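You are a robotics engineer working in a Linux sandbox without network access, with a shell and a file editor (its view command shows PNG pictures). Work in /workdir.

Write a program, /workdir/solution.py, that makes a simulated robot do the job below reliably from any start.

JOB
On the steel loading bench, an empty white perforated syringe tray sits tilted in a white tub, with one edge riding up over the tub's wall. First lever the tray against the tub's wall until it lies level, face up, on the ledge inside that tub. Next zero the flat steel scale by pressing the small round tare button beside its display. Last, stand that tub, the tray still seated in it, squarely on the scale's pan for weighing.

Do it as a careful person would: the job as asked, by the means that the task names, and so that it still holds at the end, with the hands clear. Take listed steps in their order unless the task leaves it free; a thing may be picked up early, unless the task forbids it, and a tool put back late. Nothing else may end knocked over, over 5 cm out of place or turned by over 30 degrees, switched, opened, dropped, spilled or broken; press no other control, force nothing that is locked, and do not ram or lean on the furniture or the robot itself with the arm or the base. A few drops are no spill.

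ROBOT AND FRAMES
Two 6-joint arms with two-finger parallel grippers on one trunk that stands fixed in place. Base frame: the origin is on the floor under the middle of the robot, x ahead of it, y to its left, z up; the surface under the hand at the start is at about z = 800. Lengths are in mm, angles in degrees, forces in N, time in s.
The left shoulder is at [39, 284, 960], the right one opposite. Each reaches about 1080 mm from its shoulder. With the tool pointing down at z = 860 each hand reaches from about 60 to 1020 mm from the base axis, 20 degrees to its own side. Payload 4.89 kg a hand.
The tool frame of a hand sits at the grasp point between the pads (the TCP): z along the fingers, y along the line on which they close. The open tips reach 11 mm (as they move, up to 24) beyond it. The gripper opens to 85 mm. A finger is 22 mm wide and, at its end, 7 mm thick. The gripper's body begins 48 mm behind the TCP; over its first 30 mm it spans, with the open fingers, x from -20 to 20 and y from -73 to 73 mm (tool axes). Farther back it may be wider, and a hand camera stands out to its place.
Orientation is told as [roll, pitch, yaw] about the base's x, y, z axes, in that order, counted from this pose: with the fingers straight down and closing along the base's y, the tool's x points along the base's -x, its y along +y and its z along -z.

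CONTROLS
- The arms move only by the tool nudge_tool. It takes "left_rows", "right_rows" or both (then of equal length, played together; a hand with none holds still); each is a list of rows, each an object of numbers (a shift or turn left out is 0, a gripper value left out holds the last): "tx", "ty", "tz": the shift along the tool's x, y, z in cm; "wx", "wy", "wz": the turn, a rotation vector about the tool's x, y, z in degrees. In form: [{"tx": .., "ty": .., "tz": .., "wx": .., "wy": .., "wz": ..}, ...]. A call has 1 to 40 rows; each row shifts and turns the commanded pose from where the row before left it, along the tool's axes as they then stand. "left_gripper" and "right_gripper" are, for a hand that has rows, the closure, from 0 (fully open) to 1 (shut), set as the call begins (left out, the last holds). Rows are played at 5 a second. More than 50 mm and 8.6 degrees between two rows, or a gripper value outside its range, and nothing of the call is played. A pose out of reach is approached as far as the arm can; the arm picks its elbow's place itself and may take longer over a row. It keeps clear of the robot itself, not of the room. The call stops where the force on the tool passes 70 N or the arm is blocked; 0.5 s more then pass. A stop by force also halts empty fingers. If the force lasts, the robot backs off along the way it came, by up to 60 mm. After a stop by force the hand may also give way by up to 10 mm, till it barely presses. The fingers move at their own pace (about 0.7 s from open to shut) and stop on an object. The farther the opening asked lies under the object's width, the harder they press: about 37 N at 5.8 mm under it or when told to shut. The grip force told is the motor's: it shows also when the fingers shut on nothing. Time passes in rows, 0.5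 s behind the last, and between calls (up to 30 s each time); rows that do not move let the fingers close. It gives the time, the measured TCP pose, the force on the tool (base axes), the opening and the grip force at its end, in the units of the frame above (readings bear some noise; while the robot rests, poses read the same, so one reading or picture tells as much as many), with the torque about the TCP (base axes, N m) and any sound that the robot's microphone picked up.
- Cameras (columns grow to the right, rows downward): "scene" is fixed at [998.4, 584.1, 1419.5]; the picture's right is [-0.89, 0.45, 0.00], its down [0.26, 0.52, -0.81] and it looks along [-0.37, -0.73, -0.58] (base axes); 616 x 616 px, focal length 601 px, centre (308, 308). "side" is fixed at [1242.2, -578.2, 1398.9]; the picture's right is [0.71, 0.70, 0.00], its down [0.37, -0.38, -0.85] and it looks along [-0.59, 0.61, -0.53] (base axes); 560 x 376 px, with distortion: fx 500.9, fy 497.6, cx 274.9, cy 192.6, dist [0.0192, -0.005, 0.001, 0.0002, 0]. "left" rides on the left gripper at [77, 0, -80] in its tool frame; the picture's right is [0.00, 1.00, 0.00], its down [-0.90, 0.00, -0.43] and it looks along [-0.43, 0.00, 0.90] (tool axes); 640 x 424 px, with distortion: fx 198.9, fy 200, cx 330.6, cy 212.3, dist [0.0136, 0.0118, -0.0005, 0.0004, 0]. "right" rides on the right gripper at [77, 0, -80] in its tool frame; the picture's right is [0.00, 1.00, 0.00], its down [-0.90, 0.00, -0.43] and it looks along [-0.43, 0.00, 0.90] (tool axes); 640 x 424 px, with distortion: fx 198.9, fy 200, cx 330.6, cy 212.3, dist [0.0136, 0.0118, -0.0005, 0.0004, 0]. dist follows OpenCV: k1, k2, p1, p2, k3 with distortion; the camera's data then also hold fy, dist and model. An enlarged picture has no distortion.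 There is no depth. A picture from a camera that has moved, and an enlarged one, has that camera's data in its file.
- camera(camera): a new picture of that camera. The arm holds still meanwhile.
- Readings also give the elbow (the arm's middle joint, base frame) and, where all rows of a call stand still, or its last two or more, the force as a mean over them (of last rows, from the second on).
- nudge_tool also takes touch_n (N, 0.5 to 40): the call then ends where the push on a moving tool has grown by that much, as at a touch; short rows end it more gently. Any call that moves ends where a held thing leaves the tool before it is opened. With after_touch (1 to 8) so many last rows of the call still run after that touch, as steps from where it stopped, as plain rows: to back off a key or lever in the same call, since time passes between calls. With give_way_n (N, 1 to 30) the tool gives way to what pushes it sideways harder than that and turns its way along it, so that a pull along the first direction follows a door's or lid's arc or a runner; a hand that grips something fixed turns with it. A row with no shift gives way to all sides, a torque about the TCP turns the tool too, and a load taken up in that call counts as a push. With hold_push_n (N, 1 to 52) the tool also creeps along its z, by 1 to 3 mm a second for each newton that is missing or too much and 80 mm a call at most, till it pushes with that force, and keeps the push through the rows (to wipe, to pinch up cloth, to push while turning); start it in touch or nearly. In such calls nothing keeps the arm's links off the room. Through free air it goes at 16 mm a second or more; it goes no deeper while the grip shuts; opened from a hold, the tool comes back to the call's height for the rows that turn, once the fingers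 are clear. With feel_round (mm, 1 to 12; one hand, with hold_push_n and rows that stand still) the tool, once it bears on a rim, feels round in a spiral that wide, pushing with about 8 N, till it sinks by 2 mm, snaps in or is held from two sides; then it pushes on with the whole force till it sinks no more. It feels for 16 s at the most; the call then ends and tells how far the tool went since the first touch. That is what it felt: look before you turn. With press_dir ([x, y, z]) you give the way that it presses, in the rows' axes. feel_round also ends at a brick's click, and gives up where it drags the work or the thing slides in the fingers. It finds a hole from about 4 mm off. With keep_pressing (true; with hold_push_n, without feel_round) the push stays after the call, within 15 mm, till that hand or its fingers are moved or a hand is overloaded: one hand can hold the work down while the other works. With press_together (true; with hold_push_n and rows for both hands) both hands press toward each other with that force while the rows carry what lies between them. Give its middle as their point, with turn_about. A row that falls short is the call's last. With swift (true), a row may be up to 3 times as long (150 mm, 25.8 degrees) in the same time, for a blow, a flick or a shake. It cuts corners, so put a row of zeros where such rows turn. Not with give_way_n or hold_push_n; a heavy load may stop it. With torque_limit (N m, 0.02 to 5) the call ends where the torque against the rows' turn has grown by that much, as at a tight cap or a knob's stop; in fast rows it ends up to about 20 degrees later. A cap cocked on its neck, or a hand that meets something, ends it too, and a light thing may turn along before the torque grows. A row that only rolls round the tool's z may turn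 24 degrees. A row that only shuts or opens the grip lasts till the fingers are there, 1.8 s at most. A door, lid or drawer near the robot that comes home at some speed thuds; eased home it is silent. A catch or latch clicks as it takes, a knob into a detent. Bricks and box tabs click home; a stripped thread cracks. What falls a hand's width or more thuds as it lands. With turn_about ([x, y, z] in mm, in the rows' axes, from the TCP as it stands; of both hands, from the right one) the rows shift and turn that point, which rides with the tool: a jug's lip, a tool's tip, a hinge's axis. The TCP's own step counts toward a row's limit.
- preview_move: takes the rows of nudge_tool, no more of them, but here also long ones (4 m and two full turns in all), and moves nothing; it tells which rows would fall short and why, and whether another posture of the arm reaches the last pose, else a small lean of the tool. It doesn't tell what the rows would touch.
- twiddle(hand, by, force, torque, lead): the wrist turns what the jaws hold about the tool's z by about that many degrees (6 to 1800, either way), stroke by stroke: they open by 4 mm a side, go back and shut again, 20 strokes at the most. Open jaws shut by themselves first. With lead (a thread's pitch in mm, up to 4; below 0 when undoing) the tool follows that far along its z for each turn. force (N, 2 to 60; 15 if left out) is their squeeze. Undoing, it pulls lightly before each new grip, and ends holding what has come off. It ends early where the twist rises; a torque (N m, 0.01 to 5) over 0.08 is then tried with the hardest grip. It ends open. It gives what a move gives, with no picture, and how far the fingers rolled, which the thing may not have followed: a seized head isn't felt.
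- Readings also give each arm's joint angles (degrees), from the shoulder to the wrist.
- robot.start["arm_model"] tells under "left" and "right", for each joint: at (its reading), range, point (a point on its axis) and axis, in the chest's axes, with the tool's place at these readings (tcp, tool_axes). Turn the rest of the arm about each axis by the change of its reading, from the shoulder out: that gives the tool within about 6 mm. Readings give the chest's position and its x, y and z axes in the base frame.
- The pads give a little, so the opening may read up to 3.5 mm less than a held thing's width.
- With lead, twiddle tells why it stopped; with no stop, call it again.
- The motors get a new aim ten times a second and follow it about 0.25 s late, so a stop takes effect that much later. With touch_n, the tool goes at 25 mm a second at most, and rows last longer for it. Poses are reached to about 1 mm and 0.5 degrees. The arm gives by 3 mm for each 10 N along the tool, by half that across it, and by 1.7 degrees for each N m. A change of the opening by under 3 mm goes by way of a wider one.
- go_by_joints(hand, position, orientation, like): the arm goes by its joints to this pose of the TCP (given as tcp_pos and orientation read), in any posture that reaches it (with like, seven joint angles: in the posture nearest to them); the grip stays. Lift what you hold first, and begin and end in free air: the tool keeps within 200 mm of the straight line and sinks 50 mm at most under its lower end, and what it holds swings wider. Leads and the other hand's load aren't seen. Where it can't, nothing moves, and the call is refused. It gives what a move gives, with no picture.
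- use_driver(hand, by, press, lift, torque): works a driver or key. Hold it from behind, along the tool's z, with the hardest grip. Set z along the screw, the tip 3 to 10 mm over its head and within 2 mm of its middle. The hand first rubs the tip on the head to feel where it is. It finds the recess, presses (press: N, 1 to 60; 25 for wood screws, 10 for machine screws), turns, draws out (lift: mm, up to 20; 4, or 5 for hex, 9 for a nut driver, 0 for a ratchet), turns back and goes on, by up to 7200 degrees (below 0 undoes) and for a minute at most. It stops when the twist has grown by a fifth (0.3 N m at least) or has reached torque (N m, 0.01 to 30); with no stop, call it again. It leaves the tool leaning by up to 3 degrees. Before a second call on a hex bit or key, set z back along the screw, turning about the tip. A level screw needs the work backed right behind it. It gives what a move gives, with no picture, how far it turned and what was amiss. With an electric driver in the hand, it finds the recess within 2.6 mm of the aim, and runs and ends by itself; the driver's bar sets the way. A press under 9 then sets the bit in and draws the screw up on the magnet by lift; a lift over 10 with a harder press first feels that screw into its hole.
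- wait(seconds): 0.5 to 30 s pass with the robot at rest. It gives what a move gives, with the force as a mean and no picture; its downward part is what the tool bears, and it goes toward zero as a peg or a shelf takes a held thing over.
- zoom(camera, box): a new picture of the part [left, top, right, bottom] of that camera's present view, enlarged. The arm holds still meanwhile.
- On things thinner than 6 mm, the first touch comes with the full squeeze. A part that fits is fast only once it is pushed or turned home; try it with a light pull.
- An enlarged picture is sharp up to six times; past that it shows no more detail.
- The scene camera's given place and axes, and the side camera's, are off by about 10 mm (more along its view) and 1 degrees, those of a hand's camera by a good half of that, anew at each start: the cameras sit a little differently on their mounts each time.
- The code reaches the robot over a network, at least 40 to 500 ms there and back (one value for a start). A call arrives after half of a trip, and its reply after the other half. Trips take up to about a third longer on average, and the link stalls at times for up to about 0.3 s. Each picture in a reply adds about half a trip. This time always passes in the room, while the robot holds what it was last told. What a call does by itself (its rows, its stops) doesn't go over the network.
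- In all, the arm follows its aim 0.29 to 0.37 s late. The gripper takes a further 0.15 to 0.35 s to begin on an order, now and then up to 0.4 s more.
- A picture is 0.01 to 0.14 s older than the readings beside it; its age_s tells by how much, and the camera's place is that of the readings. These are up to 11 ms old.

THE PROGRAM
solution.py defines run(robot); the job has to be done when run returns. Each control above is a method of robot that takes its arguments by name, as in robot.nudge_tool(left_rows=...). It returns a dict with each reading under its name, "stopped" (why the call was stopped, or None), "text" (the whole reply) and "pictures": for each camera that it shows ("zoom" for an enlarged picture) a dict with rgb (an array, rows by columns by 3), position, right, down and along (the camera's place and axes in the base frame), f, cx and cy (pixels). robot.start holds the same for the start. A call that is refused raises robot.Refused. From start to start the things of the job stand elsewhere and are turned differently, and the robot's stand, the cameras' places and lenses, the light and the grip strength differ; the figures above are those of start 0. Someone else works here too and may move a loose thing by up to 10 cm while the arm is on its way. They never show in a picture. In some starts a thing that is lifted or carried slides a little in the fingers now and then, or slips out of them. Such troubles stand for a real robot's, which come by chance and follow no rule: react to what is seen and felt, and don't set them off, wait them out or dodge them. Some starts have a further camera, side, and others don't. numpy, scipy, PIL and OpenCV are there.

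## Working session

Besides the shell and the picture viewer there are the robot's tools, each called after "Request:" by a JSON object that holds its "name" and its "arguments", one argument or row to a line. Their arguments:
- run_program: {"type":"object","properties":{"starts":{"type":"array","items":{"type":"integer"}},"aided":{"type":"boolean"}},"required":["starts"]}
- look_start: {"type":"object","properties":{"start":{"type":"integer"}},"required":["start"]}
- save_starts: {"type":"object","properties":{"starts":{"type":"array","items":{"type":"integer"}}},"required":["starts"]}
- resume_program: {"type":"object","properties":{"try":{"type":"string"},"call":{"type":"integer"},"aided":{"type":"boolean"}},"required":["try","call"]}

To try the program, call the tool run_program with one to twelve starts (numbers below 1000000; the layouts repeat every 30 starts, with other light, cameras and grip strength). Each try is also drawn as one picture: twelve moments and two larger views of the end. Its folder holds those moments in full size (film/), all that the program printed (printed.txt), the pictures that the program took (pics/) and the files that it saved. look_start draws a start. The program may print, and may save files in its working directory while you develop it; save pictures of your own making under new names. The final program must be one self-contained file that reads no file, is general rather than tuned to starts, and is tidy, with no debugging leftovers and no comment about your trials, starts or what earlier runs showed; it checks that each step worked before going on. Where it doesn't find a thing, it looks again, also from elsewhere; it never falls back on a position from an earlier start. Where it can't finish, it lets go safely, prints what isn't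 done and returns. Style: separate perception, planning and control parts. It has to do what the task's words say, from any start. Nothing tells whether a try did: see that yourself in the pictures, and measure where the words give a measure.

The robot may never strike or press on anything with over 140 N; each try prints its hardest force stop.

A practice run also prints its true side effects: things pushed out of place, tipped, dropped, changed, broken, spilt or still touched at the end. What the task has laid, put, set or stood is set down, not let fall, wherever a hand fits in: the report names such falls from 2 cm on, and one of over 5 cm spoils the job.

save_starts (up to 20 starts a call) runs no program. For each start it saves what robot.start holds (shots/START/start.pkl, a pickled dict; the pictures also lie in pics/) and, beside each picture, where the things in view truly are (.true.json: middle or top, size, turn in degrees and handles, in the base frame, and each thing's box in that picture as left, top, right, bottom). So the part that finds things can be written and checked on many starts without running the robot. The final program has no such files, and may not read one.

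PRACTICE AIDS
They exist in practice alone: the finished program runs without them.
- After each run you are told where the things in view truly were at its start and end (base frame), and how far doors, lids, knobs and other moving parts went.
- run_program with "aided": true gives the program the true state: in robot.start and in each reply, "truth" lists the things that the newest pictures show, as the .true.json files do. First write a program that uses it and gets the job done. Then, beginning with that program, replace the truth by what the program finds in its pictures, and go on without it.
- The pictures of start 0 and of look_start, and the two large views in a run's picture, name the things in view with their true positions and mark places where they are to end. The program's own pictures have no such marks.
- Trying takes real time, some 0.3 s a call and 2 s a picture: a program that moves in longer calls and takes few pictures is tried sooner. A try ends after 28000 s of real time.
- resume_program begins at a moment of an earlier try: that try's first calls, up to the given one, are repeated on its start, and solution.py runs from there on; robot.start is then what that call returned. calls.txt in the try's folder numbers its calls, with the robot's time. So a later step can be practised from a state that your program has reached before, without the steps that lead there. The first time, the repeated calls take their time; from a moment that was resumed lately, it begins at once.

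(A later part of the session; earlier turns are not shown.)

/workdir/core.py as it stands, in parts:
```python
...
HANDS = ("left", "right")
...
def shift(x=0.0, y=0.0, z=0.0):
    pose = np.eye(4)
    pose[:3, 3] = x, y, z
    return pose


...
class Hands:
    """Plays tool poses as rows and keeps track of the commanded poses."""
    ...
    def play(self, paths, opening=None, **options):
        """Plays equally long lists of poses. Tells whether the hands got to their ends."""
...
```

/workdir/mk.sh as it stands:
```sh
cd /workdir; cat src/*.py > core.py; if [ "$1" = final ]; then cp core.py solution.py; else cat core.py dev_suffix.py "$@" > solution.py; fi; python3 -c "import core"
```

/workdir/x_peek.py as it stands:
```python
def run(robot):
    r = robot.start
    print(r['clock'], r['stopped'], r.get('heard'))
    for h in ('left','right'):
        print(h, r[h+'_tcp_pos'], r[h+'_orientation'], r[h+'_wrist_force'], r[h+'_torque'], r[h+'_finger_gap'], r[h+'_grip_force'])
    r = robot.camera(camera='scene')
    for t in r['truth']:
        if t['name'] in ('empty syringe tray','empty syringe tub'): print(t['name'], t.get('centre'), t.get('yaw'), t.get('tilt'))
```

```bash
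cd /workdir && cat > x_cap.py <<'E'
def run(robot):
    hands=Hands(robot,None)
    def show(tag):
        r=hands.readings
        print(tag,*['%s z%s F%s g%s/%s'%(h,r[h+'_tcp_pos'][2],r.get(h+'_mean force'),r[h+'_finger_gap'],r[h+'_grip_force']) for h in HANDS])
    for k in range(4):
        hands.play({h:[shift(z=-1.0)@hands.aim[h]]*8 for h in HANDS}); show('down %d'%(k+1))
    for k in range(4):
        hands.play({h:[shift(z=1.0)@hands.aim[h]]*8 for h in HANDS}); show('back %d'%(k+1))
E
cat core.py x_cap.py > solution.py
```

```text
(no output)
```

Request:
{"name": "resume_program", "arguments": {
  "try": "035_start12",
  "call": 51,
  "aided": true
}}

```text
start 12: the program ran to its end; ended at 113 s after 8 calls; force stops 0; side effects: tub empty is still touched; picture: runs/036_start12/film.png
truly, at the start (base frame, mm): empty syringe tray middle [500.0, -230.0, 900.0], turned 58.0 degrees; seat of tub A438 top [547.0, -154.0, 866.0], turned 58.0 degrees; tare button middle [844.0, 92.0, 819.0], slid to -0.0 (shut 0.0, open 2.0); empty syringe tub middle [547.0, -154.0, 848.0], turned 58.0 degrees; kitchen scale pan top [988.0, 170.0, 818.0], turned -90.0 degrees; sponge middle [660.0, 200.0, 816.0]; magnifying glass middle [665.0, 395.0, 809.0], turned -85.0 degrees; batch card middle [780.0, 420.0, 800.0], turned -86.0 degrees
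truly, at the end (base frame, mm): empty syringe tray middle [545.0, -155.0, 876.0], turned 58.0 degrees; seat of tub A438 top [546.0, -153.0, 866.0], turned 58.0 degrees; tare button middle [844.0, 92.0, 819.0], slid to -0.0 (shut 0.0, open 2.0); empty syringe tub middle [546.0, -153.0, 849.0], turned 58.0 degrees; kitchen scale pan top [988.0, 170.0, 818.0], turned -90.0 degrees; sound sample syringe middle [711.0, -582.0, 809.0], turned -87.0 degrees; marker cap middle [922.0, -87.0, 808.0], turned 8.0 degrees; sponge middle [660.0, 200.0, 816.0]; sound sample syringe middle [711.0, -612.0, 809.0], turned -92.0 degrees; felt marker middle [915.0, -34.0, 808.0], turned 8.0 degrees; steel sample dish middle [710.0, -630.0, 811.0], turned -90.0 degrees; sound sample syringe middle [711.0, -647.0, 809.0], turned -88.0 degrees; cracked sample syringe middle [711.0, -677.0, 809.0], turned -94.0 degrees
truly, parts that move: tare button slides from 0 (shut) to 2 (open) mm: -0 at the start, -0 to 1.5 on the way, -0 at the end; spray bottle trigger turns from 0 (shut) to 20 (open) degrees: -0 at the start, -0 to -0 on the way, -0 at the end
down 1 left z898.9 F[-1.65, 0.85, 2.51] g12.1/28.5 right z901.2 F[2.42, 0.21, 2.43] g12.0/28.9
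down 2 left z898.9 F[-1.59, 0.22, 2.72] g12.1/28.4 right z901.1 F[0.87, 0.18, 5.22] g12.0/29.0
down 3 left z898.8 F[-2.0, 2.27, 5.04] g12.1/28.3 right z901.1 F[0.27, -0.56, 7.38] g12.0/29.0
down 4 left z898.8 F[-3.45, 0.91, 7.13] g12.1/28.8 right z901.0 F[1.74, -2.24, 9.45] g12.0/28.5
back 1 left z898.7 F[-1.3, 1.41, 4.91] g12.1/29.2 right z901.0 F[1.65, -2.42, 7.1] g12.0/28.8
back 2 left z898.8 F[-1.36, 1.64, 3.13] g12.1/29.0 right z901.0 F[2.22, -2.46, 2.75] g12.0/28.4
back 3 left z899.0 F[-2.5, 0.79, 0.54] g12.1/28.5 right z901.0 F[1.62, -0.55, 2.93] g12.0/28.8
back 4 left z899.2 F[-0.91, 0.48, 0.11] g12.1/29.2 right z901.0 F[1.07, -0.38, 0.35] g12.0/28.6
```

```bash
cd /workdir && sh mk.sh final && cp solution.py final_v037.py && wc -l solution.py && awk 'length>119' solution.py; grep -n "truth\|open(\|pickle\|imwrite\|_L(" solution.py; diff final_v028.py solution.py
```

```text
1271 solution.py
779c779,780
< NARROW_STRADDLE = 17.0                # the inner finger fits between the wall and the tray's block
---
> NARROW_STRADDLE = 15.0                # both inner fingers pass between the walls and the tray's block
> LOOSE_STRADDLE = 17.0                 # one inner finger does, as the tray can give way to it
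845a847,855
>     def ease_off(self, hand):
>         """Moves a resting hand aside till nothing pushes on its fingers, so that it takes nothing along."""
>         for _ in range(3):
>             force = self.readings.get(hand + "_mean force", self.readings[hand + "_wrist_force"])
>             push = force @ self.aim[hand][:3, 1]
>             if abs(push) < 1.0:
>                 return
>             self.play({hand: [self.aim[hand] @ shift(y=2.0 * np.sign(push))] * 5})
> 
895a906,908
>     def note_grips(self, tub):
>         self.grips = {hand: between(tub, self.hands.aim[hand]) for hand in self.grips}
> 
900c913
<             self.grips = {hand: between(seen_tub, self.hands.aim[hand]) for hand in self.grips}
---
>             self.note_grips(seen_tub)
915a929
>         self.note_grips(tub)
931,934c945,949
<         self.hands.set_opening(self.grips, NARROW_STRADDLE)
<         self.hands.lift(self.grips, GRIP_ENTRY, 4.0)
<         self.hands.set_opening(self.grips, WIDE_STRADDLE)
<         self.hands.straight({hand: self.hands.aim[hand] @ shift(z=-GRIP_HOVER) for hand in self.grips}, 10.0)
---
>         """One hand after the other, so that the opening inner fingers cannot clamp the tray between them."""
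>         for hand in self.grips:
>             self.hands.set_opening([hand], LOOSE_STRADDLE)
>             self.hands.ease_off(hand)
>             self.hands.straight({hand: backed_off(self.hands.aim[hand])}, 5.0)
```

Request:
{"name": "run_program", "arguments": {
  "starts": [63620,66651,69682,72713,75744,78775,81806,84837,87868,90899]
}}

```text
start 63620: the program ran to its end; ended at 151 s after 84 calls; force stops 0; side effects: none; picture: runs/037_start63620/film.png
truly, at the start (base frame, mm): empty syringe tray middle [565.0, -153.0, 900.0], turned 97.0 degrees; seat of tub A438 top [555.0, -65.0, 866.0], turned 97.0 degrees; tare button middle [744.0, 40.0, 819.0], slid to -0.0 (shut 0.0, open 2.0); empty syringe tub middle [555.0, -65.0, 848.0], turned 97.0 degrees; kitchen scale pan top [888.0, 118.0, 818.0], turned -90.0 degrees; sponge middle [560.0, 148.0, 816.0]; magnifying glass middle [565.0, 343.0, 809.0], turned -85.0 degrees; marker cap middle [822.0, -137.0, 808.0], turned 8.0 degrees; batch card middle [680.0, 368.0, 800.0], turned -86.0 degrees; felt marker middle [815.0, -84.0, 808.0], turned 8.0 degrees
truly, at the end (base frame, mm): empty syringe tray middle [887.0, 120.0, 893.0], turned 180.0 degrees; seat of tub A438 top [885.0, 117.0, 884.0], turned 180.0 degrees; tare button middle [744.0, 40.0, 819.0], slid to -0.0 (shut 0.0, open 2.0); empty syringe tub middle [885.0, 117.0, 866.0], turned 180.0 degrees; kitchen scale pan top [888.0, 118.0, 818.0], turned -90.0 degrees; tip cap middle [577.0, -634.0, 808.0], turned -87.0 degrees; tip cap middle [577.0, -661.0, 808.0], turned -92.0 degrees; sound sample syringe middle [611.0, -632.0, 809.0], turned -87.0 degrees; tip cap middle [577.0, -698.0, 808.0], turned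 -88.0 degrees; sound sample syringe middle [611.0, -662.0, 809.0], turned -92.0 degrees; tip cap middle [577.0, -725.0, 808.0], turned -94.0 degrees; steel sample dish middle [610.0, -680.0, 811.0], turned -90.0 degrees; wiping cloth middle [628.0, 618.0, 801.0], its own corners [[525.0, 718.0, 803.0], [526.0, 521.0, 801.0], [724.0, 521.0, 801.0], [723.0, 718.0, 802.0]], 100% lying open; sound sample syringe middle [611.0, -697.0, 809.0], turned -88.0 degrees; cracked sample syringe middle [611.0, -727.0, 809.0], turned -94.0 degrees; magnifying glass middle [565.0, 343.0, 809.0], turned -85.0 degrees
truly, parts that move: tare button slides from 0 (shut) to 2 (open) mm: -0 at the start, -0 to 1.5 on the way, -0 at the end; spray bottle trigger turns from 0 (shut) to 20 (open) degrees: -0 at the start, -0 to -0 on the way, -0 at the end
The tray is seated, the scale is zeroed and the tub stands on its pan.

start 66651: the program ran to its end; ended at 207 s after 120 calls; force stops 0; side effects: none; picture: runs/037_start66651/film.png
truly, at the start (base frame, mm): empty syringe tray middle [509.0, -218.0, 900.0], turned -112.0 degrees; seat of tub A438 top [475.0, -300.0, 866.0], turned -112.0 degrees; tare button middle [810.0, 42.0, 819.0], slid to -0.0 (shut 0.0, open 2.0); empty syringe tub middle [475.0, -300.0, 848.0], turned -112.0 degrees; kitchen scale pan top [954.0, 120.0, 818.0], turned -90.0 degrees; sponge middle [626.0, 150.0, 816.0]
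truly, at the end (base frame, mm): empty syringe tray middle [954.0, 121.0, 893.0], turned -180.0 degrees; seat of tub A438 top [952.0, 121.0, 884.0], turned -180.0 degrees; tare button middle [810.0, 42.0, 819.0], slid to -0.0 (shut 0.0, open 2.0); empty syringe tub middle [952.0, 121.0, 866.0], turned -180.0 degrees; kitchen scale pan top [954.0, 120.0, 818.0], turned -90.0 degrees; tip cap middle [677.0, -683.0, 808.0], turned -87.0 degrees; tip cap middle [677.0, -711.0, 808.0], turned -92.0 degrees; wiping cloth middle [728.0, 568.0, 801.0], its own corners [[625.0, 668.0, 803.0], [626.0, 471.0, 801.0], [824.0, 471.0, 801.0], [823.0, 669.0, 802.0]], 100% lying open
truly, parts that move: tare button slides from 0 (shut) to 2 (open) mm: -0 at the start, -0 to 1.5 on the way, -0 at the end
The tray is seated, the scale is zeroed and the tub stands on its pan.

start 69682: the program ran to its end; ended at 165 s after 83 calls; force stops 0; side effects: none; picture: runs/037_start69682/film.png
truly, at the start (base frame, mm): empty syringe tray middle [534.0, -306.0, 900.0], turned 105.0 degrees; seat of tub A438 top [510.0, -220.0, 866.0], turned 105.0 degrees; tare button middle [699.0, 92.0, 819.0], slid to -0.0 (shut 0.0, open 2.0); empty syringe tub middle [510.0, -220.0, 848.0], turned 105.0 degrees; kitchen scale pan top [843.0, 170.0, 818.0], turned -90.0 degrees; sponge middle [515.0, 200.0, 816.0]
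truly, at the end (base frame, mm): empty syringe tray middle [841.0, 173.0, 893.0], turned -180.0 degrees; seat of tub A438 top [838.0, 170.0, 884.0], turned -180.0 degrees; tare button middle [699.0, 92.0, 819.0], slid to -0.0 (shut 0.0, open 2.0); empty syringe tub middle [838.0, 170.0, 866.0], turned -180.0 degrees; kitchen scale pan top [843.0, 170.0, 818.0], turned -90.0 degrees; tip cap middle [577.0, -634.0, 808.0], turned -87.0 degrees; tip cap middle [577.0, -661.0, 808.0], turned -92.0 degrees; sound sample syringe middle [611.0, -632.0, 809.0], turned -87.0 degrees; tip cap middle [577.0, -698.0, 808.0], turned -88.0 degrees; magnifying glass middle [520.0, 395.0, 809.0], turned -85.0 degrees; sound sample syringe middle [611.0, -662.0, 809.0], turned -92.0 degrees; wiping cloth middle [628.0, 618.0, 801.0], its own corners [[525.0, 718.0, 803.0], [526.0, 521.0, 801.0], [724.0, 521.0, 801.0], [723.0, 718.0, 802.0]], 100% lying open; tip cap middle [577.0, -725.0, 808.0], turned -94.0 degrees; steel sample dish middle [610.0, -680.0, 811.0], turned -90.0 degrees; sound sample syringe middle [611.0, -697.0, 809.0], turned -88.0 degrees; cracked sample syringe middle [611.0, -727.0, 809.0], turned -94.0 degrees
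truly, parts that move: tare button slides from 0 (shut) to 2 (open) mm: -0 at the start, -0 to 1.6 on the way, -0 at the end
The tray is seated, the scale is zeroed and the tub stands on its pan.

start 72713: the program ran to its end; ended at 179 s after 86 calls; force stops 0; side effects: none; picture: runs/037_start72713/film.png
truly, at the start (base frame, mm): empty syringe tray middle [669.0, -242.0, 900.0], turned -147.0 degrees; seat of tub A438 top [595.0, -291.0, 866.0], turned -147.0 degrees; tare button middle [765.0, 92.0, 819.0], slid to -0.0 (shut 0.0, open 2.0); empty syringe tub middle [595.0, -291.0, 848.0], turned -147.0 degrees; kitchen scale pan top [909.0, 170.0, 818.0], turned -90.0 degrees; sponge middle [581.0, 200.0, 816.0]; magnifying glass middle [586.0, 395.0, 809.0], turned -85.0 degrees
truly, at the end (base frame, mm): empty syringe tray middle [906.0, 173.0, 893.0], turned -180.0 degrees; seat of tub A438 top [904.0, 174.0, 884.0], turned -180.0 degrees; tare button middle [765.0, 92.0, 819.0], slid to -0.0 (shut 0.0, open 2.0); empty syringe tub middle [904.0, 174.0, 866.0], turned -180.0 degrees; kitchen scale pan top [909.0, 170.0, 818.0], turned -90.0 degrees; tip cap middle [627.0, -634.0, 808.0], turned -87.0 degrees; tip cap middle [627.0, -698.0, 808.0], turned -88.0 degrees; magnifying glass middle [586.0, 395.0, 809.0], turned -85.0 degrees; sound sample syringe middle [661.0, -632.0, 809.0], turned -87.0 degrees; tip cap middle [627.0, -725.0, 808.0], turned -94.0 degrees; sound sample syringe middle [661.0, -662.0, 809.0], turned -92.0 degrees; wiping cloth middle [678.0, 618.0, 801.0], its own corners [[575.0, 718.0, 803.0], [576.0, 521.0, 801.0], [774.0, 521.0, 801.0], [773.0, 718.0, 802.0]], 100% lying open;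 steel sample dish middle [660.0, -680.0, 811.0], turned -90.0 degrees; sound sample syringe middle [661.0, -697.0, 809.0], turned -88.0 degrees; cracked sample syringe middle [661.0, -727.0, 809.0], turned -94.0 degrees
truly, parts that move: tare button slides from 0 (shut) to 2 (open) mm: -0 at the start, -0 to 1.6 on the way, -0 at the end
The tray is seated, the scale is zeroed and the tub stands on its pan.

start 75744: the program ran to its end; ended at 169 s after 95 calls; force stops 0; side effects: none; picture: runs/037_start75744/film.png
truly, at the start (base frame, mm): empty syringe tray middle [536.0, -357.0, 900.0], turned 115.0 degrees; seat of tub A438 top [498.0, -277.0, 866.0], turned 115.0 degrees; tare button middle [744.0, 50.0, 819.0], slid to -0.0 (shut 0.0, open 2.0); empty syringe tub middle [498.0, -277.0, 848.0], turned 115.0 degrees; kitchen scale pan top [888.0, 128.0, 818.0], turned -90.0 degrees; sponge middle [560.0, 158.0, 816.0]; tip cap middle [577.0, -633.0, 808.0], turned -87.0 degrees; sound sample syringe middle [611.0, -632.0, 809.0], turned -87.0 degrees; tip cap middle [577.0, -661.0, 808.0], turned -92.0 degrees; sound sample syringe middle [611.0, -662.0, 809.0], turned -92.0 degrees; magnifying glass middle [565.0, 353.0, 809.0], turned -85.0 degrees
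truly, at the end (base frame, mm): empty syringe tray middle [885.0, 129.0, 893.0], turned -180.0 degrees; seat of tub A438 top [883.0, 130.0, 884.0], turned -180.0 degrees; tare button middle [744.0, 50.0, 819.0], slid to -0.0 (shut 0.0, open 2.0); empty syringe tub middle [883.0, 130.0, 866.0], turned -180.0 degrees; kitchen scale pan top [888.0, 128.0, 818.0], turned -90.0 degrees; tip cap middle [577.0, -633.0, 808.0], turned -87.0 degrees; tip cap middle [577.0, -661.0, 808.0], turned -92.0 degrees; sound sample syringe middle [611.0, -632.0, 809.0], turned -87.0 degrees; tip cap middle [577.0, -698.0, 808.0], turned -88.0 degrees; sound sample syringe middle [611.0, -662.0, 809.0], turned -92.0 degrees; tip cap middle [578.0, -724.0, 808.0], turned -94.0 degrees; steel sample dish middle [610.0, -680.0, 811.0], turned -90.0 degrees; wiping cloth middle [628.0, 618.0, 801.0], its own corners [[525.0, 718.0, 803.0], [526.0, 521.0, 801.0], [724.0, 521.0, 801.0], [723.0, 719.0, 802.0]], 100% lying open; sound sample syringe middle [611.0, -697.0, 809.0], turned -88.0 degrees; cracked sample syringe middle [611.0, -727.0, 809.0], turned -94.0 degrees; magnifying glass middle [565.0, 353.0, 809.0], turned -85.0 degrees
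truly, parts that move: tare button slides from 0 (shut) to 2 (open) mm: -0 at the start, -0 to 1.5 on the way, -0 at the end
The tray is seated, the scale is zeroed and the tub stands on its pan.

start 78775: the program ran to its end; ended at 167 s after 83 calls; force stops 0; side effects: none; picture: runs/037_start78775/film.png
truly, at the start (base frame, mm): empty syringe tray middle [710.0, -222.0, 900.0], turned 87.0 degrees; seat of tub A438 top [714.0, -133.0, 866.0], turned 87.0 degrees; tare button middle [805.0, 92.0, 819.0], slid to -0.0 (shut 0.0, open 2.0); empty syringe tub middle [714.0, -133.0, 848.0], turned 87.0 degrees; kitchen scale pan top [949.0, 170.0, 818.0], turned -90.0 degrees; sponge middle [621.0, 200.0, 816.0]; tip cap middle [677.0, -634.0, 808.0], turned -87.0 degrees; sound sample syringe middle [711.0, -632.0, 809.0], turned -87.0 degrees; magnifying glass middle [626.0, 395.0, 809.0], turned -85.0 degrees; tip cap middle [677.0, -661.0, 808.0], turned -92.0 degrees; sound sample syringe middle [711.0, -662.0, 809.0], turned -92.0 degrees; steel sample dish middle [710.0, -680.0, 811.0], turned -90.0 degrees; tip cap middle [677.0, -698.0, 808.0], turned -88.0 degrees; sound sample syringe middle [711.0, -697.0, 809.0], turned -88.0 degrees; tip cap middle [677.0, -725.0, 808.0], turned -94.0 degrees; cracked sample syringe middle [711.0, -727.0, 809.0], turned -94.0 degrees
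truly, at the end (base frame, mm): empty syringe tray middle [946.0, 178.0, 893.0], turned 0.0 degrees; seat of tub A438 top [949.0, 175.0, 884.0], turned 0.0 degrees; tare button middle [805.0, 92.0, 819.0], slid to -0.0 (shut 0.0, open 2.0); empty syringe tub middle [949.0, 175.0, 866.0], turned 0.0 degrees; kitchen scale pan top [949.0, 170.0, 818.0], turned -90.0 degrees; magnifying glass middle [626.0, 395.0, 809.0], turned -85.0 degrees; tip cap middle [677.0, -698.0, 808.0], turned -88.0 degrees; tip cap middle [677.0, -725.0, 808.0], turned -94.0 degrees; steel sample dish middle [710.0, -680.0, 811.0], turned -90.0 degrees
truly, parts that move: tare button slides from 0 (shut) to 2 (open) mm: -0 at the start, -0 to 1.5 on the way, -0 at the end
The tray is seated, the scale is zeroed and the tub stands on its pan.

start 81806: the program ran to its end; ended at 187 s after 83 calls; force stops 0; side effects: none; picture: runs/037_start81806/film.png
truly, at the start (base frame, mm): empty syringe tray middle [494.0, -155.0, 900.0], turned -29.0 degrees; seat of tub A438 top [572.0, -197.0, 866.0], turned -28.0 degrees; tare button middle [794.0, 59.0, 819.0], slid to -0.0 (shut 0.0, open 2.0); empty syringe tub middle [572.0, -197.0, 848.0], turned -28.0 degrees; kitchen scale pan top [938.0, 137.0, 818.0], turned -90.0 degrees; sponge middle [610.0, 167.0, 816.0]; magnifying glass middle [615.0, 362.0, 809.0], turned -85.0 degrees; batch card middle [730.0, 387.0, 800.0], turned -86.0 degrees; tip cap middle [627.0, -633.0, 808.0], turned -87.0 degrees; sound sample syringe middle [661.0, -632.0, 809.0], turned -87.0 degrees; tip cap middle [627.0, -661.0, 808.0], turned -92.0 degrees
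truly, at the end (base frame, mm): empty syringe tray middle [938.0, 137.0, 893.0], turned 0.0 degrees; seat of tub A438 top [941.0, 137.0, 884.0], turned 0.0 degrees; tare button middle [794.0, 59.0, 819.0], slid to -0.0 (shut 0.0, open 2.0); empty syringe tub middle [941.0, 137.0, 866.0], turned 0.0 degrees; kitchen scale pan top [938.0, 137.0, 818.0], turned -90.0 degrees; tip cap middle [627.0, -633.0, 808.0], turned -87.0 degrees; tip cap middle [627.0, -661.0, 808.0], turned -92.0 degrees; tip cap middle [627.0, -698.0, 808.0], turned -88.0 degrees; sound sample syringe middle [661.0, -632.0, 809.0], turned -87.0 degrees; tip cap middle [628.0, -724.0, 808.0], turned -94.0 degrees; sound sample syringe middle [661.0, -662.0, 809.0], turned -92.0 degrees; wiping cloth middle [678.0, 618.0, 801.0], its own corners [[575.0, 718.0, 803.0], [576.0, 521.0, 801.0], [774.0, 521.0, 801.0], [773.0, 719.0, 802.0]], 100% lying open; steel sample dish middle [660.0, -680.0, 811.0], turned -90.0 degrees; sound sample syringe middle [661.0, -697.0, 809.0], turned -88.0 degrees; magnifying glass middle [615.0, 362.0, 809.0], turned -85.0 degrees; cracked sample syringe middle [661.0, -727.0, 809.0], turned -94.0 degrees
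truly, parts that move: tare button slides from 0 (shut) to 2 (open) mm: -0 at the start, -0 to 1.5 on the way, -0 at the end; spray bottle trigger turns from 0 (shut) to 20 (open) degrees: -0 at the start, -0 to -0 on the way, -0 at the end
The tray is seated, the scale is zeroed and the tub stands on its pan.

start 84837: the program ran to its end; ended at 149 s after 86 calls; force stops 0; side effects: none; picture: runs/037_start84837/film.png
truly, at the start (base frame, mm): empty syringe tray middle [420.0, -211.0, 900.0], turned 52.0 degrees; seat of tub A438 top [475.0, -141.0, 866.0], turned 52.0 degrees; tare button middle [724.0, 92.0, 819.0], slid to -0.0 (shut 0.0, open 2.0); empty syringe tub middle [475.0, -141.0, 848.0], turned 52.0 degrees; kitchen scale pan top [868.0, 170.0, 818.0], turned -90.0 degrees; sponge middle [540.0, 200.0, 816.0]; magnifying glass middle [545.0, 395.0, 809.0], turned -85.0 degrees; sound sample syringe middle [611.0, -632.0, 809.0], turned -87.0 degrees; glass syringe middle [793.0, -625.0, 854.0], turned -90.0 degrees; tip cap middle [577.0, -634.0, 808.0], turned -87.0 degrees; sound sample syringe middle [611.0, -662.0, 809.0], turned -92.0 degrees; batch card middle [660.0, 420.0, 800.0], turned -86.0 degrees; tip cap middle [577.0, -661.0, 808.0], turned -92.0 degrees; steel sample dish middle [610.0, -680.0, 811.0], turned -90.0 degrees; sound sample syringe middle [611.0, -697.0, 809.0], turned -88.0 degrees; tip cap middle [577.0, -698.0, 808.0], turned -88.0 degrees
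truly, at the end (base frame, mm): empty syringe tray middle [869.0, 168.0, 893.0], turned 0.0 degrees; seat of tub A438 top [871.0, 170.0, 884.0], turned 0.0 degrees; tare button middle [724.0, 92.0, 819.0], slid to -0.0 (shut 0.0, open 2.0); empty syringe tub middle [871.0, 170.0, 866.0], turned 0.0 degrees; kitchen scale pan top [868.0, 170.0, 818.0], turned -90.0 degrees; tip cap middle [577.0, -634.0, 808.0], turned -87.0 degrees; tip cap middle [577.0, -661.0, 808.0], turned -92.0 degrees; sound sample syringe middle [611.0, -632.0, 809.0], turned -87.0 degrees; tip cap middle [577.0, -698.0, 808.0], turned -88.0 degrees; sound sample syringe middle [611.0, -662.0, 809.0], turned -92.0 degrees; wiping cloth middle [628.0, 618.0, 801.0], its own corners [[525.0, 718.0, 803.0], [526.0, 521.0, 801.0], [724.0, 521.0, 801.0], [723.0, 718.0, 802.0]], 100% lying open; tip cap middle [577.0, -725.0, 808.0], turned -94.0 degrees; steel sample dish middle [610.0, -680.0, 811.0], turned -90.0 degrees; magnifying glass middle [545.0, 395.0, 809.0], turned -85.0 degrees; sound sample syringe middle [611.0, -697.0, 809.0], turned -88.0 degrees; cracked sample syringe middle [611.0, -727.0, 809.0], turned -94.0 degrees
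truly, parts that move: tare button slides from 0 (shut) to 2 (open) mm: -0 at the start, -0 to 1.6 on the way, -0 at the end; spray bottle trigger turns from 0 (shut) to 20 (open) degrees: -0 at the start, -0 to -0 on the way, -0 at the end
The tray is seated, the scale is zeroed and the tub stands on its pan.

start 87868: the program ran to its end; ended at 174 s after 86 calls; force stops 0; side effects: none; picture: runs/037_start87868/film.png
truly, at the start (base frame, mm): empty syringe tray middle [446.0, -179.0, 900.0], turned -55.0 degrees; seat of tub A438 top [496.0, -252.0, 866.0], turned -55.0 degrees; tare button middle [779.0, 92.0, 819.0], slid to -0.0 (shut 0.0, open 2.0); empty syringe tub middle [496.0, -252.0, 848.0], turned -55.0 degrees; kitchen scale pan top [923.0, 170.0, 818.0], turned -90.0 degrees; sponge middle [595.0, 200.0, 816.0]; magnifying glass middle [600.0, 395.0, 809.0], turned -85.0 degrees
truly, at the end (base frame, mm): empty syringe tray middle [922.0, 170.0, 893.0], turned 0.0 degrees; seat of tub A438 top [924.0, 170.0, 884.0], turned 0.0 degrees; tare button middle [779.0, 92.0, 819.0], slid to -0.0 (shut 0.0, open 2.0); empty syringe tub middle [924.0, 170.0, 866.0], turned 0.0 degrees; kitchen scale pan top [923.0, 170.0, 818.0], turned -90.0 degrees; tip cap middle [627.0, -634.0, 808.0], turned -87.0 degrees; tip cap middle [627.0, -661.0, 808.0], turned -92.0 degrees; tip cap middle [627.0, -698.0, 808.0], turned -88.0 degrees; magnifying glass middle [600.0, 395.0, 809.0], turned -85.0 degrees; tip cap middle [627.0, -725.0, 808.0], turned -94.0 degrees; sound sample syringe middle [661.0, -662.0, 809.0], turned -92.0 degrees; wiping cloth middle [678.0, 618.0, 801.0], its own corners [[575.0, 718.0, 803.0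], [576.0, 521.0, 801.0], [774.0, 521.0, 801.0], [773.0, 718.0, 802.0]], 100% lying open; steel sample dish middle [660.0, -680.0, 811.0], turned -90.0 degrees; sound sample syringe middle [661.0, -697.0, 809.0], turned -88.0 degrees; cracked sample syringe middle [661.0, -727.0, 809.0], turned -94.0 degrees
truly, parts that move: tare button slides from 0 (shut) to 2 (open) mm: -0 at the start, -0 to 1.6 on the way, -0 at the end; spray bottle trigger turns from 0 (shut) to 20 (open) degrees: -0 at the start, -0 to -0 on the way, -0 at the end
The tray is seated, the scale is zeroed and the tub stands on its pan.

start 90899: the program ran to its end; ended at 193 s after 85 calls; force stops 0; side effects: none; picture: runs/037_start90899/film.png
truly, at the start (base frame, mm): empty syringe tray middle [483.0, -295.0, 900.0], turned 75.0 degrees; seat of tub A438 top [506.0, -209.0, 866.0], turned 75.0 degrees; tare button middle [744.0, 5.0, 819.0], slid to -0.0 (shut 0.0, open 2.0); empty syringe tub middle [506.0, -209.0, 848.0], turned 75.0 degrees; kitchen scale pan top [888.0, 83.0, 818.0], turned -90.0 degrees; sponge middle [560.0, 113.0, 816.0]; magnifying glass middle [565.0, 308.0, 809.0], turned -85.0 degrees; batch card middle [680.0, 333.0, 800.0], turned -86.0 degrees; tip cap middle [577.0, -683.0, 808.0], turned -87.0 degrees; sound sample syringe middle [611.0, -682.0, 809.0], turned -87.0 degrees; tip cap middle [577.0, -711.0, 808.0], turned -92.0 degrees; sound sample syringe middle [611.0, -712.0, 809.0], turned -92.0 degrees
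truly, at the end (base frame, mm): empty syringe tray middle [891.0, 82.0, 893.0], turned 0.0 degrees; seat of tub A438 top [893.0, 82.0, 884.0], turned 0.0 degrees; tare button middle [744.0, 5.0, 819.0], slid to -0.0 (shut 0.0, open 2.0); empty syringe tub middle [893.0, 82.0, 866.0], turned 0.0 degrees; kitchen scale pan top [888.0, 83.0, 818.0], turned -90.0 degrees; tip cap middle [577.0, -683.0, 808.0], turned -87.0 degrees; tip cap middle [577.0, -711.0, 808.0], turned -92.0 degrees; wiping cloth middle [628.0, 568.0, 801.0], its own corners [[525.0, 668.0, 803.0], [526.0, 471.0, 801.0], [724.0, 471.0, 801.0], [723.0, 669.0, 802.0]], 100% lying open; sound sample syringe middle [611.0, -682.0, 809.0], turned -87.0 degrees; tip cap middle [577.0, -748.0, 808.0], turned -88.0 degrees; sound sample syringe middle [611.0, -712.0, 809.0], turned -92.0 degrees; steel sample dish middle [610.0, -730.0, 811.0], turned -90.0 degrees; tip cap middle [578.0, -774.0, 808.0], turned -94.0 degrees; sound sample syringe middle [611.0, -747.0, 809.0], turned -88.0 degrees; cracked sample syringe middle [611.0, -777.0, 809.0], turned -94.0 degrees
truly, parts that move: tare button slides from 0 (shut) to 2 (open) mm: -0 at the start, -0 to 1.5 on the way, -0 at the end; spray bottle trigger turns from 0 (shut) to 20 (open) degrees: -0 at the start, -0 to -0 on the way, -0 at the end
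The tray is seated, the scale is zeroed and the tub stands on its pan.
```

View /workdir/runs/037_start66651/film.png

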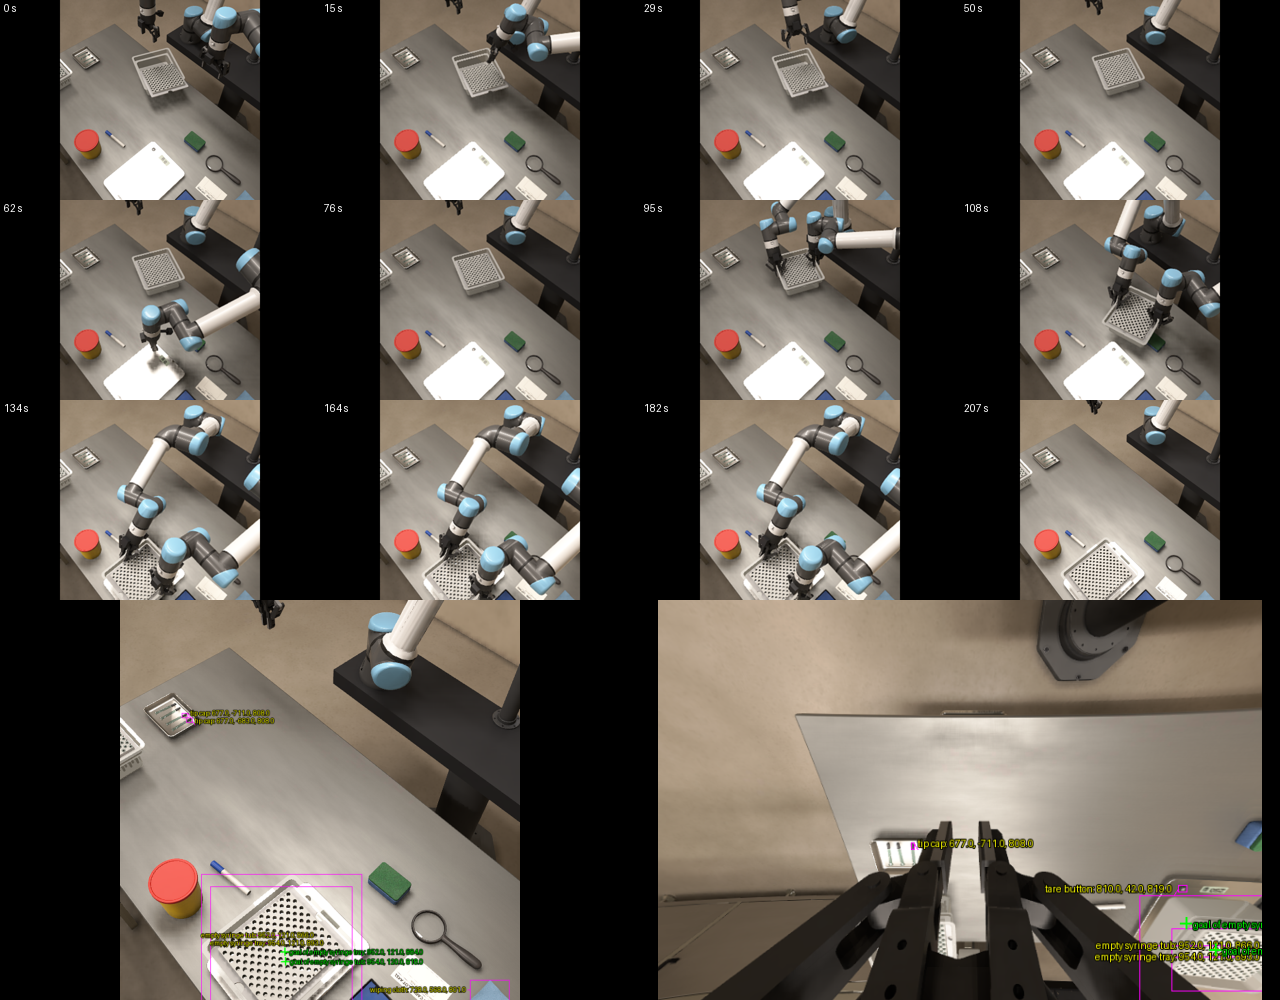

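```bash
cd /workdir && cat > seq.sh <<'E'
for d in runs/$1_*; do echo -n "${d#runs/}: "; awk '{printf "%s", substr($4,1,1)}' $d/calls.txt; echo; done
E
sh seq.sh 037; awk '$1>=44{printf "%s:%s:%s ", $1,$2,substr($4,1,1)}' runs/037_start66651/calls.txt
```

```text
037_start63620: cnnzzznnznznnznznzzznznnnnzncznznznnnnnzznnznnznnnnpnzpnzpnzpnzzpnzpnznnnnnnnnnnznzn
037_start66651: cnnzzznnznznnznznzzznznnnnzncznznznnnnnzznnznnznnnnpnzpnzpnzpnzpnzpnzzpnzpnznnnnnnnnnnznznnznnnnpnzpnzzzpnznnnnnnnnnznzn
037_start69682: cnnzzznnznznnznznzzznznnnnzncznznznnnnnzznnznnznnnnpnzpnzpnzpnzzpnzpnznnnnnnnnnznzn
037_start72713: cnnzzznnznznnznznzzznznnnnzncznznznnnnnzznnznnznnnnpnzpnzpnzpnzpnzzpnzpnznnnnnnnnnznzn
037_start75744: cnnzzznnznznnznznzzznznnnnzncznznznnnnnzznnznnznnnnpnzpnzpnzpnzpnzpnzpnzzpnzpnzpnznnnnnnnnnznzn
037_start78775: cnnzzznnznznnznznzzznznnnnzncznznznnnnnzznnznnznnnnpnzpnzpnzpnzzpnzpnznnnnnnnnnznzn
037_start81806: cnnzzznnznznnznznzzznznnnnzncznznznnnnnzznnznnznnnnpnzpnzpnzpnzzpnzpnznnnnnnnnnznzn
037_start84837: cnnzzznnznznnznznzzznznnnnzncznznznnnnnzznnznnznnnnpnzpnzzpnzzpnzzzpnzpnznnnnnnnnnznzn
037_start87868: cnnzzznnznznnznznzzznznnnnzncznznznnnnnzznnznnznnnnpnzpnzpnzpnzpnzzpnzpnznnnnnnnnnznzn
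037_start90899: cnnzzznnzznznnznznzzznznnnnzncznznznnnnnzznnznnznnnnpnzpnzpnzpnzzpnzpnznnnnnnnnnnznzn
44:77.9:z 45:80.7:n 46:85.6:n 47:85.7:z 48:88.7:n 49:90.8:n 50:93.1:n 51:95.2:n 52:95.3:p 53:97.0:n 54:97.0:z 55:97.4:p 56:100.3:n 57:100.3:z 58:100.7:p 59:101.8:n 60:101.9:z 61:102.2:p 62:105.1:n 63:105.2:z 64:105.5:p 65:108.4:n 66:108.5:z 67:108.8:p 68:111.7:n 69:111.8:z 70:112.1:z 71:112.9:p 72:116.0:n 73:116.1:z 74:116.4:p 75:119.5:n 76:119.6:z 77:122.0:n 78:125.6:n 79:127.5:n 80:129.2:n 81:132.1:n 82:134.0:n 83:136.9:n 84:138.2:n 85:142.9:n 86:146.9:n 87:146.9:z 88:149.4:n 89:149.5:z 90:153.9:n 91:158.6:n 92:158.7:z 93:161.6:n 94:163.7:n 95:166.0:n 96:168.1:n 97:168.2:p 98:169.7:n 99:169.8:z 100:170.1:p 101:171.2:n 102:171.3:z 103:171.6:z 104:172.4:z 105:173.2:p 106:174.3:n 107:174.3:z 108:176.7:n 109:180.0:n 110:182.3:n 111:185.2:n 112:187.3:n 113:190.2:n 114:191.6:n 115:196.3:n 116:200.2:n 117:200.2:z 118:202.7:n 119:202.8:z 120:207.2:n 
```

```bash
cd /workdir && cp x_peek.py solution.py
```

```text
(no output)
```

Request:
{"name": "resume_program", "arguments": {
  "try": "037_start66651",
  "call": 88,
  "aided": true
}}

```text
start 66651: the program ran to its end; ended at 150 s after 1 calls; force stops 0; side effects: none; picture: runs/038_start66651/film.png
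truly, at the start (base frame, mm): empty syringe tray middle [509.0, -218.0, 900.0], turned -112.0 degrees; seat of tub A438 top [475.0, -300.0, 866.0], turned -112.0 degrees; tare button middle [810.0, 42.0, 819.0], slid to -0.0 (shut 0.0, open 2.0); empty syringe tub middle [475.0, -300.0, 848.0], turned -112.0 degrees; kitchen scale pan top [954.0, 120.0, 818.0], turned -90.0 degrees; sponge middle [626.0, 150.0, 816.0]
truly, at the end (base frame, mm): empty syringe tray middle [953.0, 128.0, 893.0], turned -180.0 degrees; seat of tub A438 top [950.0, 125.0, 884.0], turned -180.0 degrees; tare button middle [810.0, 42.0, 819.0], slid to -0.0 (shut 0.0, open 2.0); empty syringe tub middle [950.0, 125.0, 866.0], turned -180.0 degrees; kitchen scale pan top [954.0, 120.0, 818.0], turned -90.0 degrees; bench scale middle [936.0, 120.0, 809.0], turned -90.0 degrees; spray bottle middle [1046.0, 320.0, 935.0], turned -70.0 degrees; ink pad middle [901.0, 340.0, 808.0], turned -90.0 degrees; reject pot lid middle [1040.0, -170.0, 916.0], turned -90.0 degrees; felt marker middle [915.0, -134.0, 808.0], turned 8.0 degrees; sponge middle [626.0, 150.0, 816.0]; batch card middle [746.0, 370.0, 800.0], turned -86.0 degrees; cap middle [1016.0, 500.0, 929.0], turned -90.0 degrees; reject pot middle [1040.0, -170.0, 859.0], turned -90.0 degrees; rubber stamp middle [886.0, 470.0, 839.0], turned -90.0 degrees; magnifying glass middle [631.0, 345.0, 809.0], turned -85.0 degrees
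truly, parts that move: tare button slides from 0 (shut) to 2 (open) mm: -0 at the start, -0 to 1.5 on the way, -0 at the end
149.4 None None
left [901.4, 137.8, 1086.7] [0.2, -23.7, -19.0] [0.6, -0.3, 0.2] [0.0, 0.05, -0.04] 85.1 0.1
right [421.0, -558.1, 1130.6] [-0.1, -0.1, 0.0] [-0.8, -0.2, -1.1] [-0.03, 0.02, 0.0] 17.1 0.1
empty syringe tray [953.0, 128.0, 893.0] -180.0 0
empty syringe tub [950.0, 125.0, 866.0] -180.0 0
```

```bash
cd /workdir && cp final_v037.py solution.py && cmp core.py solution.py && echo restored; python3 -c "
print([120000+4021*k for k in range(30)], [(120000+4021*k)%30 for k in range(30)])"
```

```text
restored
[120000, 124021, 128042, 132063, 136084, 140105, 144126, 148147, 152168, 156189, 160210, 164231, 168252, 172273, 176294, 180315, 184336, 188357, 192378, 196399, 200420, 204441, 208462, 212483, 216504, 220525, 224546, 228567, 232588, 236609] [0, 1, 2, 3, 4, 5, 6, 7, 8, 9, 10, 11, 12, 13, 14, 15, 16, 17, 18, 19, 20, 21, 22, 23, 24, 25, 26, 27, 28, 29]
```

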